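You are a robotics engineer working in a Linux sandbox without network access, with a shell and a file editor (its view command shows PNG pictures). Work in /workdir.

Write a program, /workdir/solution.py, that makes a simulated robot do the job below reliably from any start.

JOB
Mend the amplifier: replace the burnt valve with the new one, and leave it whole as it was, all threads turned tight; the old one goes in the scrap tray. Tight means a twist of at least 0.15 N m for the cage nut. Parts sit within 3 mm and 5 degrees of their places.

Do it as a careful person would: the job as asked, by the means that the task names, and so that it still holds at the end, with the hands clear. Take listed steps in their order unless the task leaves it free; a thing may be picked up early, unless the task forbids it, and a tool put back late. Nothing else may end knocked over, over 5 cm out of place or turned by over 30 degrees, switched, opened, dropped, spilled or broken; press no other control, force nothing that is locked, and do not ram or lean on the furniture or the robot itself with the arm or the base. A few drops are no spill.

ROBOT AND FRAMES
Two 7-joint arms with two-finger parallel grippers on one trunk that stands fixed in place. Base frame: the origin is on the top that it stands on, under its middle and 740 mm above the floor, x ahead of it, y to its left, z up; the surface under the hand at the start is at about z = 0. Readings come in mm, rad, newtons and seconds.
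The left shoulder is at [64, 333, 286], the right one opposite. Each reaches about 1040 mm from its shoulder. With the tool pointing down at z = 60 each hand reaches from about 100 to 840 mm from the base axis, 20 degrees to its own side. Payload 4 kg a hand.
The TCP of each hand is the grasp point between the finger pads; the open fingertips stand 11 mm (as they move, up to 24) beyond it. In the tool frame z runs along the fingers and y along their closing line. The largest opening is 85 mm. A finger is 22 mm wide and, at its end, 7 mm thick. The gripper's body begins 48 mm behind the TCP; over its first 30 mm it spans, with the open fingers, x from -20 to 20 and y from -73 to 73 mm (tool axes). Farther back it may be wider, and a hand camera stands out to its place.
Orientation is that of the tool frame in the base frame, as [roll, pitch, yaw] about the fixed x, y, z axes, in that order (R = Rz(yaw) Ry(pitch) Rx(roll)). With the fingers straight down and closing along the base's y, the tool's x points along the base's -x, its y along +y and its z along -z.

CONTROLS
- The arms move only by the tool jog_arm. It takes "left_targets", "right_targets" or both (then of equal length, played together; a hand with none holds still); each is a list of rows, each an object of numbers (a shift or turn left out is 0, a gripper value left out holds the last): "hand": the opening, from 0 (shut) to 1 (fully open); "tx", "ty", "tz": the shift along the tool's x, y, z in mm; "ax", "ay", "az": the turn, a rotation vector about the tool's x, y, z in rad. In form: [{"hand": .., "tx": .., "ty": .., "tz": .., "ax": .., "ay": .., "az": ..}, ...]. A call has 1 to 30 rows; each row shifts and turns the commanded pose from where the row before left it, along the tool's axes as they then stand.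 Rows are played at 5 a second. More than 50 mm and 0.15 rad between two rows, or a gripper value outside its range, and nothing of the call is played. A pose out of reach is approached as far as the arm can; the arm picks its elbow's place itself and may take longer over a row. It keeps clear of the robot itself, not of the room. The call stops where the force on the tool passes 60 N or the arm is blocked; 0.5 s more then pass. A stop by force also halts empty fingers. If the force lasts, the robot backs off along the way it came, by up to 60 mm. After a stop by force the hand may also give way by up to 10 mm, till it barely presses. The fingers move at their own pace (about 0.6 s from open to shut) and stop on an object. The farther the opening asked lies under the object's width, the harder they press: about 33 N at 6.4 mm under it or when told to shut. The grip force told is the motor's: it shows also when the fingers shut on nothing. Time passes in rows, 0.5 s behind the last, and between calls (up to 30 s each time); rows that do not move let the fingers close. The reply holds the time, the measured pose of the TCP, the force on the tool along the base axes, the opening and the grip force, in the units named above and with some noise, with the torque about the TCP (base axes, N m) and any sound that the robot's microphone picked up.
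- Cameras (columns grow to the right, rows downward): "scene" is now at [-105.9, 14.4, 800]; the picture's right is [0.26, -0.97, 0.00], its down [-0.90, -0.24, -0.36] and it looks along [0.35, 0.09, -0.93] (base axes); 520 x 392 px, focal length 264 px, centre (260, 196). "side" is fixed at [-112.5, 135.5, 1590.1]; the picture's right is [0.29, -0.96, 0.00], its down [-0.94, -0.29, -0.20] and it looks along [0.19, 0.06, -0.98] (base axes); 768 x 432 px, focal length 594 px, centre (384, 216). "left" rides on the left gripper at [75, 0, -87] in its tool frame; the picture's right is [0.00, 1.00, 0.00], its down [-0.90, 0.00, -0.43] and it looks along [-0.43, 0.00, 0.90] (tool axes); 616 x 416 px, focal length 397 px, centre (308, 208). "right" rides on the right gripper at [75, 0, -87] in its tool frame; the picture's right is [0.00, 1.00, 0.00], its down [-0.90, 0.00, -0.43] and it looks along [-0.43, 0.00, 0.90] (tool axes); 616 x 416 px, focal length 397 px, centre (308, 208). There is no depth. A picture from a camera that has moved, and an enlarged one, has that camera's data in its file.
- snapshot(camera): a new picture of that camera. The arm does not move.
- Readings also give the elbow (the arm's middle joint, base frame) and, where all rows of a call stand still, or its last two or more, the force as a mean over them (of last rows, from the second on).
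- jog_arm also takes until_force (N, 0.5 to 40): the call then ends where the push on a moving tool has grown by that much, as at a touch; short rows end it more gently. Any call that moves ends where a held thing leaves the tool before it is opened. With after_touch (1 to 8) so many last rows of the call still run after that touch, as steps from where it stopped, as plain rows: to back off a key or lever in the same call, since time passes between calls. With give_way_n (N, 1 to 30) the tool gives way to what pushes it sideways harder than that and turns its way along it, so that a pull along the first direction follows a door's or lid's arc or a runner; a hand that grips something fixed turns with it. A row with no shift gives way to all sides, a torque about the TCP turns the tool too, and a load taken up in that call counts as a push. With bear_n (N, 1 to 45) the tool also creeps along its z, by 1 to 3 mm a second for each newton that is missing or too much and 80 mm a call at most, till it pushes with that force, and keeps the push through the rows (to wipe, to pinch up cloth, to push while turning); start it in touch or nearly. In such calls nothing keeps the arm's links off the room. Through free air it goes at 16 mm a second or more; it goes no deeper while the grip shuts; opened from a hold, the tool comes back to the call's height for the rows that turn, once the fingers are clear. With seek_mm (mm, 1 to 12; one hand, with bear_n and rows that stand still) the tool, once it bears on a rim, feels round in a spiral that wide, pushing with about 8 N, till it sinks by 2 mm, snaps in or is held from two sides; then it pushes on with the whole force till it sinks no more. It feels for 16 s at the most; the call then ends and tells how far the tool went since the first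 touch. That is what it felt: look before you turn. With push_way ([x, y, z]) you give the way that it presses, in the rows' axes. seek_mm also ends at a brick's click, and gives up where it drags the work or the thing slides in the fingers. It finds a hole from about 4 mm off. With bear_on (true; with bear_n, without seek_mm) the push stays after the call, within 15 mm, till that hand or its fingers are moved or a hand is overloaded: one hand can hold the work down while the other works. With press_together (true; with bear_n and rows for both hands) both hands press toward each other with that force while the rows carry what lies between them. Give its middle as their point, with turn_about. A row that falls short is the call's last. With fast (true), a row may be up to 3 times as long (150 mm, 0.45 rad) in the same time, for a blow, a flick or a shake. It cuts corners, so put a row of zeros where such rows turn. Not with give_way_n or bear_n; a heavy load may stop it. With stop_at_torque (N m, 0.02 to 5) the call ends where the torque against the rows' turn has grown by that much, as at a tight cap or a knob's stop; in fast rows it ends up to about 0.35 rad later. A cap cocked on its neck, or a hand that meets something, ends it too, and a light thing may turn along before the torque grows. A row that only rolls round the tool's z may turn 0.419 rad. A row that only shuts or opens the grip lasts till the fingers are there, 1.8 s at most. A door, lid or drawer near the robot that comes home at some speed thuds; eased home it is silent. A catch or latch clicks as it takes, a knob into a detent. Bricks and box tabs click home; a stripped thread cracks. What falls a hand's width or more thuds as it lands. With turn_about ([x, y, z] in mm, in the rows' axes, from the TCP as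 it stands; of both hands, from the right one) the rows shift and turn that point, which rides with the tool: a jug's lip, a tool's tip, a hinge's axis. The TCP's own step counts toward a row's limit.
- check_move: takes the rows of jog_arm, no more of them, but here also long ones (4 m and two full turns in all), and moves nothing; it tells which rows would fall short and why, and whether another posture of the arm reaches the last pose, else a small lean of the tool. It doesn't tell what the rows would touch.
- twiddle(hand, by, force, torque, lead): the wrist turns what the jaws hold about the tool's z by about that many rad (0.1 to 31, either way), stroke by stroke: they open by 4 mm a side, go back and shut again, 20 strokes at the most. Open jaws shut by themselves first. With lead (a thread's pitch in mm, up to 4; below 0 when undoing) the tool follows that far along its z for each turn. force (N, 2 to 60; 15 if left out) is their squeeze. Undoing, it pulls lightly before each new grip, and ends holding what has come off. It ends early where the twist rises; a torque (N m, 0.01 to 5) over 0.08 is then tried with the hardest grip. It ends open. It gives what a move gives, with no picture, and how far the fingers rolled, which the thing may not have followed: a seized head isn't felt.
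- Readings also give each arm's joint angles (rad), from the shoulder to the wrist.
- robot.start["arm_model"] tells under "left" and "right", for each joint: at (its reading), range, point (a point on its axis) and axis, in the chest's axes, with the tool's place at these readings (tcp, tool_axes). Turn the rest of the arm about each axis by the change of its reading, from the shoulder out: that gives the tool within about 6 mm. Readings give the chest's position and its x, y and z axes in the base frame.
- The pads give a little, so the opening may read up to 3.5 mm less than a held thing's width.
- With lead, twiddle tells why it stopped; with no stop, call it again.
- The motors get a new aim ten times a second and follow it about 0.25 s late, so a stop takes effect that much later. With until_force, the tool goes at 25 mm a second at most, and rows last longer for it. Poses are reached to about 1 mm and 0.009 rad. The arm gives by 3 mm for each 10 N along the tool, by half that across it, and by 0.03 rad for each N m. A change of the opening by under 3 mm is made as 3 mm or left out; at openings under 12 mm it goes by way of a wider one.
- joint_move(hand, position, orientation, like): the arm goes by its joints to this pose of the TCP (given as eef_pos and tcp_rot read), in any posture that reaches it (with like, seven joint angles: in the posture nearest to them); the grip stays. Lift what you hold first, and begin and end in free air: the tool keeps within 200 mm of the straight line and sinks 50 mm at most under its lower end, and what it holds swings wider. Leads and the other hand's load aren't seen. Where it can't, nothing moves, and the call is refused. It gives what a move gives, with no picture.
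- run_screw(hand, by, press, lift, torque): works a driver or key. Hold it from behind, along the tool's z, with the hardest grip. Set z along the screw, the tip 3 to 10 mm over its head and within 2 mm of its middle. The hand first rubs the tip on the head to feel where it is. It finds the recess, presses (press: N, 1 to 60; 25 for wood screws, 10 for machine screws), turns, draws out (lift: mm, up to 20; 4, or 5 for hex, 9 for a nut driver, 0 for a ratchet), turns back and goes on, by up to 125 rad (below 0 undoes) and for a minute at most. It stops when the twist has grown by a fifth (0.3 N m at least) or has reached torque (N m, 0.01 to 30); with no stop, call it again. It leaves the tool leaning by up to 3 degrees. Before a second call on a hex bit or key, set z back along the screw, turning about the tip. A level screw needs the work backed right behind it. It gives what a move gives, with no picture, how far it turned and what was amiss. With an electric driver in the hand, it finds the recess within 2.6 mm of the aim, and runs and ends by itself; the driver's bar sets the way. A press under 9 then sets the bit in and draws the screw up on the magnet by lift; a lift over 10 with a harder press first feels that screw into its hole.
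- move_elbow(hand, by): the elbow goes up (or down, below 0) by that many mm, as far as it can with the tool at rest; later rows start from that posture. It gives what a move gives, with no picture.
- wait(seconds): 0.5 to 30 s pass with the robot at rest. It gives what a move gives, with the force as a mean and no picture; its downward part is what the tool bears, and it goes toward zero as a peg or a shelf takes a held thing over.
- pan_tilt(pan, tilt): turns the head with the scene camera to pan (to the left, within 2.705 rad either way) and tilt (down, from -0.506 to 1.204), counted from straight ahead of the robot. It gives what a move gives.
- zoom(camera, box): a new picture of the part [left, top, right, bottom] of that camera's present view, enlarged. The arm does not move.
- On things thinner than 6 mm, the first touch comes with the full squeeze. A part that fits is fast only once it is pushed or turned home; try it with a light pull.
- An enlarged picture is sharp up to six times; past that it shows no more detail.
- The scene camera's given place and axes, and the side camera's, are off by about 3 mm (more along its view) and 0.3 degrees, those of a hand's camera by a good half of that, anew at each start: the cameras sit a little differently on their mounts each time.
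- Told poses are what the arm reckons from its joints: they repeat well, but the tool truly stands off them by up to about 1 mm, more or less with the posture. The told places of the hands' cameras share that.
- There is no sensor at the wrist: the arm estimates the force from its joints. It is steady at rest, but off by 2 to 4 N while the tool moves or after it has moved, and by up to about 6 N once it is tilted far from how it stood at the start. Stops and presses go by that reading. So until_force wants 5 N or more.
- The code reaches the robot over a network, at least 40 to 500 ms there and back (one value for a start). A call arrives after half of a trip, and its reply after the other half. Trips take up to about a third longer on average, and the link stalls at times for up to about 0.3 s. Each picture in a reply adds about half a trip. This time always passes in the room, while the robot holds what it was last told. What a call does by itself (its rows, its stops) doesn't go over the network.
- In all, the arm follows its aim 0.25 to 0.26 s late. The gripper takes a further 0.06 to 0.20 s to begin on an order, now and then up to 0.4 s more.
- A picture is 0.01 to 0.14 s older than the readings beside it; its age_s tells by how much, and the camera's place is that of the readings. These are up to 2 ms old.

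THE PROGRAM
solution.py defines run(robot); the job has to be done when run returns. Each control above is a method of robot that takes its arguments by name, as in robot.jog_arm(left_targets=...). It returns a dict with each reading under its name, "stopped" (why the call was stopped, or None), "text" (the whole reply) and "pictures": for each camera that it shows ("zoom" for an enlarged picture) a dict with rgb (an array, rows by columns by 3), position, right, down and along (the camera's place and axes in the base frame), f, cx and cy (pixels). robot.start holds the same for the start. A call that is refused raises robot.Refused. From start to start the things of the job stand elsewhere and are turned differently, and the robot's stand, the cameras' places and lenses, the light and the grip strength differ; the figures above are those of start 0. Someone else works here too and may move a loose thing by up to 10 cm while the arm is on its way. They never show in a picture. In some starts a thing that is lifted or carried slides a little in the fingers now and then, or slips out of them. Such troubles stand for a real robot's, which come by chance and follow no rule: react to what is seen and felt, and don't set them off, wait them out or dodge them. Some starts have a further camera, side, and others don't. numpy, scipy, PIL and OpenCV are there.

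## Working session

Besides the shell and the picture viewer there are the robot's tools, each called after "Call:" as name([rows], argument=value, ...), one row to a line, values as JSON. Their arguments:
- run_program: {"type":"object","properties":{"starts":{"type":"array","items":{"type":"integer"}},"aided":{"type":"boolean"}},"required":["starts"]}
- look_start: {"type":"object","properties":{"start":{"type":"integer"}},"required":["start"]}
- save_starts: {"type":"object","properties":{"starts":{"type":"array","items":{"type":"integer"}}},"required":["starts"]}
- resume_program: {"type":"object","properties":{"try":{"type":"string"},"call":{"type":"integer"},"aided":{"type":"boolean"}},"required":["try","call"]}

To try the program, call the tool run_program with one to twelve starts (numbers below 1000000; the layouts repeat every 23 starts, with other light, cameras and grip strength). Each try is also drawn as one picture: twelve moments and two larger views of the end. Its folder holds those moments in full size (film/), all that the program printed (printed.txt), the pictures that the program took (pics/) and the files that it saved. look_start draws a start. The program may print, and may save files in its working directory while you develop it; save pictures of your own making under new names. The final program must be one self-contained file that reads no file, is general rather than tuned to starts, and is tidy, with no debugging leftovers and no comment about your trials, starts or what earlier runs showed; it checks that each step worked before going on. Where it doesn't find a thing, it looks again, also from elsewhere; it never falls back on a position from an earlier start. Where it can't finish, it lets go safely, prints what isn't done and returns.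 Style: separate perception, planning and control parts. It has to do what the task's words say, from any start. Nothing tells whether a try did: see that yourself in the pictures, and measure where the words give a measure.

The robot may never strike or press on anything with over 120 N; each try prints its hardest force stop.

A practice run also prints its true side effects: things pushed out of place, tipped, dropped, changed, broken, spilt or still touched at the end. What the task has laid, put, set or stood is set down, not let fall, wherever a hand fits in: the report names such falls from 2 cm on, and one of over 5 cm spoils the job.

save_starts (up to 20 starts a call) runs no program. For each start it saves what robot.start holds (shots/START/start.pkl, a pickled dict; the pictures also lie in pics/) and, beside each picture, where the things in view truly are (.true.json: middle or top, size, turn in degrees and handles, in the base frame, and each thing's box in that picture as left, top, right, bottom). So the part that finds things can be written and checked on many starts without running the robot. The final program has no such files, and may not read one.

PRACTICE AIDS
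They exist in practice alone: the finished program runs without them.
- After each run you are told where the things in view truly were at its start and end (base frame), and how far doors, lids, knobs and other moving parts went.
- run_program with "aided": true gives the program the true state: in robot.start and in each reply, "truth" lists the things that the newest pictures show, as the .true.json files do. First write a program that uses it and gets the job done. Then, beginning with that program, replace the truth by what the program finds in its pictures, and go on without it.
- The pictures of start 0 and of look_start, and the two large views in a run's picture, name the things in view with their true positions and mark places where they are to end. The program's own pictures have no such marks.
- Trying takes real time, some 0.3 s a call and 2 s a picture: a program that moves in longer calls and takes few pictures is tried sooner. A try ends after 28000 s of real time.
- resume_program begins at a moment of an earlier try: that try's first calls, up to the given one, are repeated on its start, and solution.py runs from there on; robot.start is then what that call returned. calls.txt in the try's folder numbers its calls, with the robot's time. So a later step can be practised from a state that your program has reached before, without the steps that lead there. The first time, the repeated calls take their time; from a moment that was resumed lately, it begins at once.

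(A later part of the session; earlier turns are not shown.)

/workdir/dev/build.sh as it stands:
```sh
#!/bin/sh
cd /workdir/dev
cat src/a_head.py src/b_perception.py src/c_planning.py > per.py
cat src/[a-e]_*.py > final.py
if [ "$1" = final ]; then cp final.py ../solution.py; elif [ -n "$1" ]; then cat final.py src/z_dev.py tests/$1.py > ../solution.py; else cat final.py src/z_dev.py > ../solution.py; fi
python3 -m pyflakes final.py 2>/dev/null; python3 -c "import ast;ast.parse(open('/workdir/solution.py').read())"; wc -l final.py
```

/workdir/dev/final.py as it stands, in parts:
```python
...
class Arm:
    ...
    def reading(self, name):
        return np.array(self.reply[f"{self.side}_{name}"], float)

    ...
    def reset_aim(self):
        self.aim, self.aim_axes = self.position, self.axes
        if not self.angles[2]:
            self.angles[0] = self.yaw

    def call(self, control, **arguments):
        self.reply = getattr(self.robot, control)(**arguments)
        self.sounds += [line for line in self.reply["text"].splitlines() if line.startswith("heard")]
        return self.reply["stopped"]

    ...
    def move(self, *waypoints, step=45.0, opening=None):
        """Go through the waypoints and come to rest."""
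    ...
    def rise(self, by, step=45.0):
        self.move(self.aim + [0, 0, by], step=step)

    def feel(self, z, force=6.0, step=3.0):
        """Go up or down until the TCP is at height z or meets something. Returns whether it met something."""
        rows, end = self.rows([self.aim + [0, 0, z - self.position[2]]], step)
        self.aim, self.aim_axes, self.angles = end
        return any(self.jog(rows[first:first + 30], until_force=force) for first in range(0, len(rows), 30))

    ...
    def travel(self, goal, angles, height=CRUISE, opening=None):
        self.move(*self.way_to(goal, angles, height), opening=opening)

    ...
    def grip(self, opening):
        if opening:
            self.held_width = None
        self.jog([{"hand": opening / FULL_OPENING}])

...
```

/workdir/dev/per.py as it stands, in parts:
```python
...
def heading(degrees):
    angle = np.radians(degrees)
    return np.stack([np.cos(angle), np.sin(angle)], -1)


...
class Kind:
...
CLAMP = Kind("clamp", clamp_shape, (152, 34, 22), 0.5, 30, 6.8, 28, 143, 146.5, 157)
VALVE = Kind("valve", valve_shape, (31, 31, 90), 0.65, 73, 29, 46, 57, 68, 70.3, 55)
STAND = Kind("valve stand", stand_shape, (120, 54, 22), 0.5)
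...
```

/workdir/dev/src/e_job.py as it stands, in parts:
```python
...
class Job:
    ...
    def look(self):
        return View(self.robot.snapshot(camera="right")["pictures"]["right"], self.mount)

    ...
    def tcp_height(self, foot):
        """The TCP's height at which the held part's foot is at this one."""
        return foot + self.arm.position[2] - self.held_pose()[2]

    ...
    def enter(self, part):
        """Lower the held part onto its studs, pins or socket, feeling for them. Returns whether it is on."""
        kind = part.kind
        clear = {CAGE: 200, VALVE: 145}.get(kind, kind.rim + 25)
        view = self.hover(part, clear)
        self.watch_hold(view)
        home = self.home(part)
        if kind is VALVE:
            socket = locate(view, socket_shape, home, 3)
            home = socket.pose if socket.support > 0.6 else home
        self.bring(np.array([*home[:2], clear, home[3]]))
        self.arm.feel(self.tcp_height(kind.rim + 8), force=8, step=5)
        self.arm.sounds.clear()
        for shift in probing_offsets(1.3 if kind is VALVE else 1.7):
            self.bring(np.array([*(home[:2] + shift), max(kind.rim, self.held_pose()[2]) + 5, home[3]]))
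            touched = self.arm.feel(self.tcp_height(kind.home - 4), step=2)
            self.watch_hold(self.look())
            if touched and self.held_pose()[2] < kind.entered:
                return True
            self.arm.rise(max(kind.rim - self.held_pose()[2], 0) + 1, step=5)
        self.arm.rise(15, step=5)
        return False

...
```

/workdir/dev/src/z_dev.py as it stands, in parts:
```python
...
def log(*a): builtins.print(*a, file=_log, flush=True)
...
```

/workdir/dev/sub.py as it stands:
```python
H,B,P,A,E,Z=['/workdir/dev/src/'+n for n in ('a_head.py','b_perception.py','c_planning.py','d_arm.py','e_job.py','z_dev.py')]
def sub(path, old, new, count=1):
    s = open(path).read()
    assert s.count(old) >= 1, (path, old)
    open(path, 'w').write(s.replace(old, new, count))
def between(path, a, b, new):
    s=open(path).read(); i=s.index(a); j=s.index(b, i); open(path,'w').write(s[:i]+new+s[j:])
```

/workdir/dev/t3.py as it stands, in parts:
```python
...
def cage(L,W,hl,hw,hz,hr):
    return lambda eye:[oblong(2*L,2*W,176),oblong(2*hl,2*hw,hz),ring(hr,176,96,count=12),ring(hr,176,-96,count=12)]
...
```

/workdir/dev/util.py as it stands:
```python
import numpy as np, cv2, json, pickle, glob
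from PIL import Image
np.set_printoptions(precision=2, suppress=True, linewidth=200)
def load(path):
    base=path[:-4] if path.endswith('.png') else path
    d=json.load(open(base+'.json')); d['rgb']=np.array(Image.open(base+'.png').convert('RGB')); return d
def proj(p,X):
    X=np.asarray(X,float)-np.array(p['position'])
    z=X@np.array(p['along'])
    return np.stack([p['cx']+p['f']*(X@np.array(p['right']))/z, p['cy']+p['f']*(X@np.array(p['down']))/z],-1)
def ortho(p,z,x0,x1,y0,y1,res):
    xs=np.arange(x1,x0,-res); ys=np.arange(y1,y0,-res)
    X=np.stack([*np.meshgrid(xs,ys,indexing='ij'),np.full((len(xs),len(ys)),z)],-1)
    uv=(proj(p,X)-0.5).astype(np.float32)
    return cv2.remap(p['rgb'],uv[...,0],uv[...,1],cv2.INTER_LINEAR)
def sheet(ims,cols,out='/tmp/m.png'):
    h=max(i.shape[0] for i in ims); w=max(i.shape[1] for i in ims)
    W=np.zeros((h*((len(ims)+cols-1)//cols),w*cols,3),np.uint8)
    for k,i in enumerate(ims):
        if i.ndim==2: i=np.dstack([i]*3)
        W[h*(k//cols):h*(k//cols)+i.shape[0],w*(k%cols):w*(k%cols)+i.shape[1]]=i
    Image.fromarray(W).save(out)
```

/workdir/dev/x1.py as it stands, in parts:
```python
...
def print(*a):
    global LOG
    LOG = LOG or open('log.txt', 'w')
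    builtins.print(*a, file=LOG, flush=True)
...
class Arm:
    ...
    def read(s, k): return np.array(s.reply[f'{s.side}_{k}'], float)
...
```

```bash
cd /workdir/dev && python3 - <<'EOF'
from sub import *
sub(H,'VALVE = Kind("valve", valve_shape, (31, 31, 90), 0.65, 73, 29, 46, 57, 68, 70.3, 55)','VALVE = Kind("valve", valve_shape, (31, 31, 90), 0.65, 73, 29, 46, 57, 65.5, 69, 55)')
sub(E,'touched = self.arm.feel(self.tcp_height(kind.home - 4), step=2)','touched = self.arm.feel(self.tcp_height(kind.home - 8), force=14 if kind is VALVE else 6, step=2)')
import json
d=json.load(open('../runs/039_start42/s018.json'))
for t in d['truth']:
    if 'cage' in t['name'] and 'nut' not in t['name']: print(t)
print(d['mount'], d['amp'])
EOF
sed -n 120,130p ../runs/039_start42/calls.txt | cut -c1-120
cat > tests/cage.py <<'EOF'


def _test(robot):
    job = Job(robot); arm = job.arm; arm.angles[0] = 90; arm.reset_aim()
    def show(tag):
        job.look(); t = [t for t in _state['truth'] if t['name'] == 'valve cage']
        print(tag, arm.position, arm.width, arm.reading('ft_force'), [(x['centre'], x['tilt'], x['foot_top_z']) for x in t])
    top = heading(4); handle = np.array([508, -25]) + 66.5 * top
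    arm.travel([*handle, 120], [184], height=250, opening=85); show('above')
    arm.feel(42, force=8, step=5); show('down')
    arm.grip(64); show('gripped')
    for a in np.arange(13.7 + 15, 104, 15):
        p = handle + (143 * heading(a)[0] - 139) * top
        arm.move([*p, 143 * heading(a)[1] + 8], step=15); show(f'arc {a}')
    arm.rise(25, step=10); show('lifted')
    arm.feel(140); show('lowered')
    arm.grip(85); arm.call('wait', seconds=1); arm.rise(60); show('released')
_run = _test
EOF
./build.sh cage
```

```text
{'name': 'valve cage', 'centre': [508.0, -25.0, 34.0], 'size': [226.0, 68.0, 145.0], 'yaw': -86.0, 'tilt': 90, 'foot_top_z': [0.0, 68.0]}
[0.9175936954233036, -0.9117323514024044, 0.6149885427099325, -0.0003533791068214633, -0.0010435261722058762, -0.00029050519414195114] [162.39837459674467, 102.23123086854395, 0.0, 66.34561790191529]
120 328.6 s jog_arm
121 329.8 s jog_arm
122 331.1 s jog_arm
123 332.3 s jog_arm
124 333.6 s jog_arm
125 335.2 s jog_arm
126 339.1 s jog_arm
127 340.3 s wait
128 340.4 s check_move
129 342.1 s jog_arm
130 342.2 s snapshot
1612 final.py
```

Call:
resume_program(try="039_start42", call=127, aided=true)

```text
start 42: the program ran to its end; ended at 372 s after 26 calls; force stops 0; side effects: none; picture: runs/040_start42/film.png
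truly, at the start (base frame, mm): amplifier chassis middle [202.0, 85.0, 94.0], turned -114.0 degrees; valve cage middle [162.0, 102.0, 128.0], turned -114.0 degrees; new valve middle [246.0, -141.0, 55.0], turned 164.0 degrees; cage nut middle [201.0, 190.0, 184.0], turned -114.0 degrees; cage nut middle [124.0, 14.0, 184.0], turned -114.0 degrees; scrap tray top [31.0, -180.0, 2.0], turned -84.0 degrees; valve stand middle [238.0, -170.0, 11.0], turned -106.0 degrees
truly, at the end (base frame, mm): amplifier chassis middle [202.0, 85.0, 94.0], turned -114.0 degrees; valve clamp middle [162.0, 102.0, 154.0], turned -114.0 degrees; valve cage middle [393.0, -33.0, 73.0], turned -86.0 degrees; good valve middle [174.0, 128.0, 102.0], turned -114.0 degrees; new valve middle [246.0, -141.0, 55.0], turned 164.0 degrees; clamp cap middle [188.0, 161.0, 155.0], turned -114.0 degrees; clamp cap middle [137.0, 43.0, 155.0], turned -114.0 degrees; cage nut middle [365.0, -199.0, 8.0], turned 92.0 degrees; cage nut middle [475.0, -249.0, 8.0], turned -16.0 degrees; burnt valve middle [151.0, 76.0, 102.0], turned -114.0 degrees; scrap tray top [31.0, -180.0, 2.0], turned -84.0 degrees; valve stand middle [238.0, -170.0, 11.0], turned -106.0 degrees; amplifier leaflet middle [458.0, 508.0, 133.0], turned -99.0 degrees; scrap tray middle [31.0, -180.0, 18.0], turned -84.0 degrees
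above [573.9 -20.1 119.4] 85.2 [ 0.1  0.6 -0.5] [([508.0, -25.0, 34.0], 90, [0.0, 68.0])]
down [573.8 -20.2  42.3] 85.2 [1.3 0.9 1.3] [([508.0, -25.0, 34.0], 90, [0.0, 68.0])]
gripped [574.  -20.2  42.8] 70.1 [1.7 0.4 1.6] [([508.0, -25.0, 34.0], 90, [0.0, 68.0])]
arc 28.7 [560.8 -21.3  76.8] 70.1 [ 0.8  0.9 -1.7] [([495.0, -26.0, 51.0], 75, [0.0, 103.0])]
arc 43.7 [538.7 -23.  106.8] 70.1 [ 1.   0.9 -3.3] [([479.0, -27.0, 66.0], 60, [0.0, 131.0])]
arc 58.7 [509.8 -25.3 130.2] 70.1 [ 1.1 -0.5 -2.1] [([459.0, -29.0, 76.0], 45, [0.0, 151.0])]
arc 73.70000000000002 [475.5 -27.5 144.9] 70.1 [ 0.2  1.1 -0.8] [([437.0, -30.0, 80.0], 29, [0.0, 160.0])]
arc 88.70000000000002 [438.5 -30.1 150.6] 70.1 [-0.8  1.5 -2.2] [([416.0, -32.0, 78.0], 13, [0.0, 157.0])]
arc 103.70000000000002 [402.2 -32.4 146.8] 70.1 [ 0.   1.  -1.8] [([393.0, -33.0, 73.0], 0, [0.0, 145.0])]
lifted [401.9 -32.5 172.3] 70.1 [ 0.3  0.9 -3.9] [([392.0, -33.0, 98.0], 0, [25.0, 171.0])]
lowered [402.4 -32.8 150. ] 70.1 [ 0.5  2.4 -4.1] [([393.0, -34.0, 73.0], 0, [0.0, 145.0])]
released [401.6 -32.  210. ] 85.2 [-1.   0.1  0.6] [([393.0, -33.0, 73.0], 0, [0.0, 145.0])]
```

```bash
cd /workdir/dev && python3 - <<'EOF'
s=open('tests/cage.py').read()
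a=s.index("    for a in np.arange"); b=s.index("_run = _test")
s=s[:a]+'''    for k in range(4):
        arm.rise(35, step=10); show('rise')
    arm.move([480, -30, 190, 180], step=30); show('moved')
    arm.feel(120); show('lowered')
    arm.grip(85); arm.call('wait', seconds=1); arm.rise(60); show('released')
'''+s[b:]
s=s.replace("arm.grip(64)","arm.grip(67)")
open('tests/cage.py','w').write(s)
EOF
./build.sh cage
```

```text
1612 final.py
```

Call:
resume_program(try="039_start42", call=127, aided=true)

```text
start 42: the program ran to its end; ended at 371 s after 22 calls; force stops 0; side effects: none; picture: runs/041_start42/film.png
truly, at the start (base frame, mm): amplifier chassis middle [202.0, 85.0, 94.0], turned -114.0 degrees; valve cage middle [162.0, 102.0, 128.0], turned -114.0 degrees; new valve middle [246.0, -141.0, 55.0], turned 164.0 degrees; cage nut middle [201.0, 190.0, 184.0], turned -114.0 degrees; cage nut middle [124.0, 14.0, 184.0], turned -114.0 degrees; scrap tray top [31.0, -180.0, 2.0], turned -84.0 degrees; valve stand middle [238.0, -170.0, 11.0], turned -106.0 degrees
truly, at the end (base frame, mm): amplifier chassis middle [202.0, 85.0, 94.0], turned -114.0 degrees; valve clamp middle [162.0, 102.0, 154.0], turned -114.0 degrees; valve cage middle [461.0, -30.0, 73.0], turned -90.0 degrees; good valve middle [174.0, 128.0, 102.0], turned -114.0 degrees; new valve middle [246.0, -141.0, 55.0], turned 164.0 degrees; clamp cap middle [188.0, 161.0, 155.0], turned -114.0 degrees; clamp cap middle [137.0, 43.0, 155.0], turned -114.0 degrees; cage nut middle [365.0, -199.0, 8.0], turned 92.0 degrees; cage nut middle [475.0, -249.0, 8.0], turned -16.0 degrees; burnt valve middle [151.0, 76.0, 102.0], turned -114.0 degrees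; scrap tray top [31.0, -180.0, 2.0], turned -84.0 degrees; valve stand middle [238.0, -170.0, 11.0], turned -106.0 degrees; amplifier leaflet middle [458.0, 508.0, 133.0], turned -99.0 degrees
above [574.2 -20.4 119.7] 85.2 [0.  1.8 0.1] [([508.0, -25.0, 34.0], 90, [0.0, 68.0])]
down [573.9 -20.7  41.7] 85.2 [0.1 1.8 0.5] [([508.0, -25.0, 34.0], 90, [0.0, 68.0])]
gripped [574.  -20.7  42.2] 70.1 [-0.8  1.8  0.5] [([508.0, -25.0, 34.0], 90, [0.0, 68.0])]
rise [574.4 -20.2  77.7] 70.1 [-0.3  1.5 -1.2] [([509.0, -25.0, 52.0], 75, [0.0, 104.0])]
rise [574.1 -20.3 112.7] 70.1 [ 0.4 -0.3 -0.7] [([516.0, -24.0, 68.0], 57, [0.0, 137.0])]
rise [574.7 -19.8 148. ] 70.1 [-1.   0.1 -1.9] [([540.0, -23.0, 80.0], 26, [0.0, 160.0])]
rise [574.2 -20.3 181.7] 70.1 [ 0.4  1.5 -6.7] [([560.0, -21.0, 107.0], 5, [31.0, 182.0])]
moved [479.6 -30.7 189.7] 70.1 [ 0.4  1.2 -4.3] [([466.0, -31.0, 114.0], 5, [39.0, 190.0])]
lowered [480.4 -29.7 150.2] 70.1 [-0.1  2.  -3.1] [([467.0, -30.0, 75.0], 5, [0.0, 150.0])]
released [479.8 -30.  210.3] 85.2 [1.6 2.  0. ] [([461.0, -30.0, 73.0], 0, [0.0, 145.0])]
```

```bash
cd /workdir/dev; python3 - <<'EOF'
from util import *
ims=[]
for run,name in (('038_start1','valve cage'),('038_start9','valve cage'),('038_start3','valve clamp'),('038_start7','burnt valve'),('038_start4','burnt valve'),('038_start0','burnt valve')):
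    L=open(f'../runs/{run}/log.txt').read().split('\n')
    i=max(k for k,l in enumerate(L) if l.startswith('TEST drop'))
    pics=[int(l.split('pic')[-1]) for l in L[i:] if 'snapshot' in l]
    best=None
    for n in pics:
        d=load(f'../runs/{run}/s{n:03d}')
        t=[t for t in d['truth'] if t['name']==name]
        if t:
            uv=proj(d,t[0]['centre']); c=np.linalg.norm(uv-[308,170])
            if best is None or c<best[0]: best=(c,n,t[0],d['rgb'])
    print(run,best[1],best[2]); ims.append(best[3])
sheet(ims,2)
EOF
```

```text
038_start1 17 {'name': 'valve cage', 'centre': [245.0, 122.0, 168.0], 'size': [226.0, 68.0, 145.0], 'yaw': -87.0, 'tilt': 30, 'foot_top_z': [77.0, 260.0]}
038_start9 30 {'name': 'valve cage', 'centre': [440.0, -26.0, 48.0], 'size': [226.0, 68.0, 145.0], 'yaw': -155.0, 'tilt': 90, 'foot_top_z': [0.0, 95.0]}
038_start3 29 {'name': 'valve clamp', 'centre': [253.0, -35.0, 41.0], 'size': [152.0, 34.0, 22.0], 'yaw': -83.0, 'tilt': 23, 'foot_top_z': [0.0, 81.0]}
038_start7 40 {'name': 'burnt valve', 'centre': [207.0, 57.0, 70.0], 'size': [31.0, 31.0, 90.0], 'yaw': -19.0, 'tilt': 92, 'foot_top_z': [47.0, 92.0]}
038_start4 67 {'name': 'burnt valve', 'centre': [198.0, -186.0, 15.0], 'size': [31.0, 31.0, 90.0], 'yaw': 1.0, 'tilt': 90, 'foot_top_z': [-7.0, 37.0]}
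038_start0 49 {'name': 'burnt valve', 'centre': [76.0, 60.0, 15.0], 'size': [31.0, 31.0, 90.0], 'yaw': -162.0, 'tilt': 92, 'foot_top_z': [-8.0, 37.0]}
```

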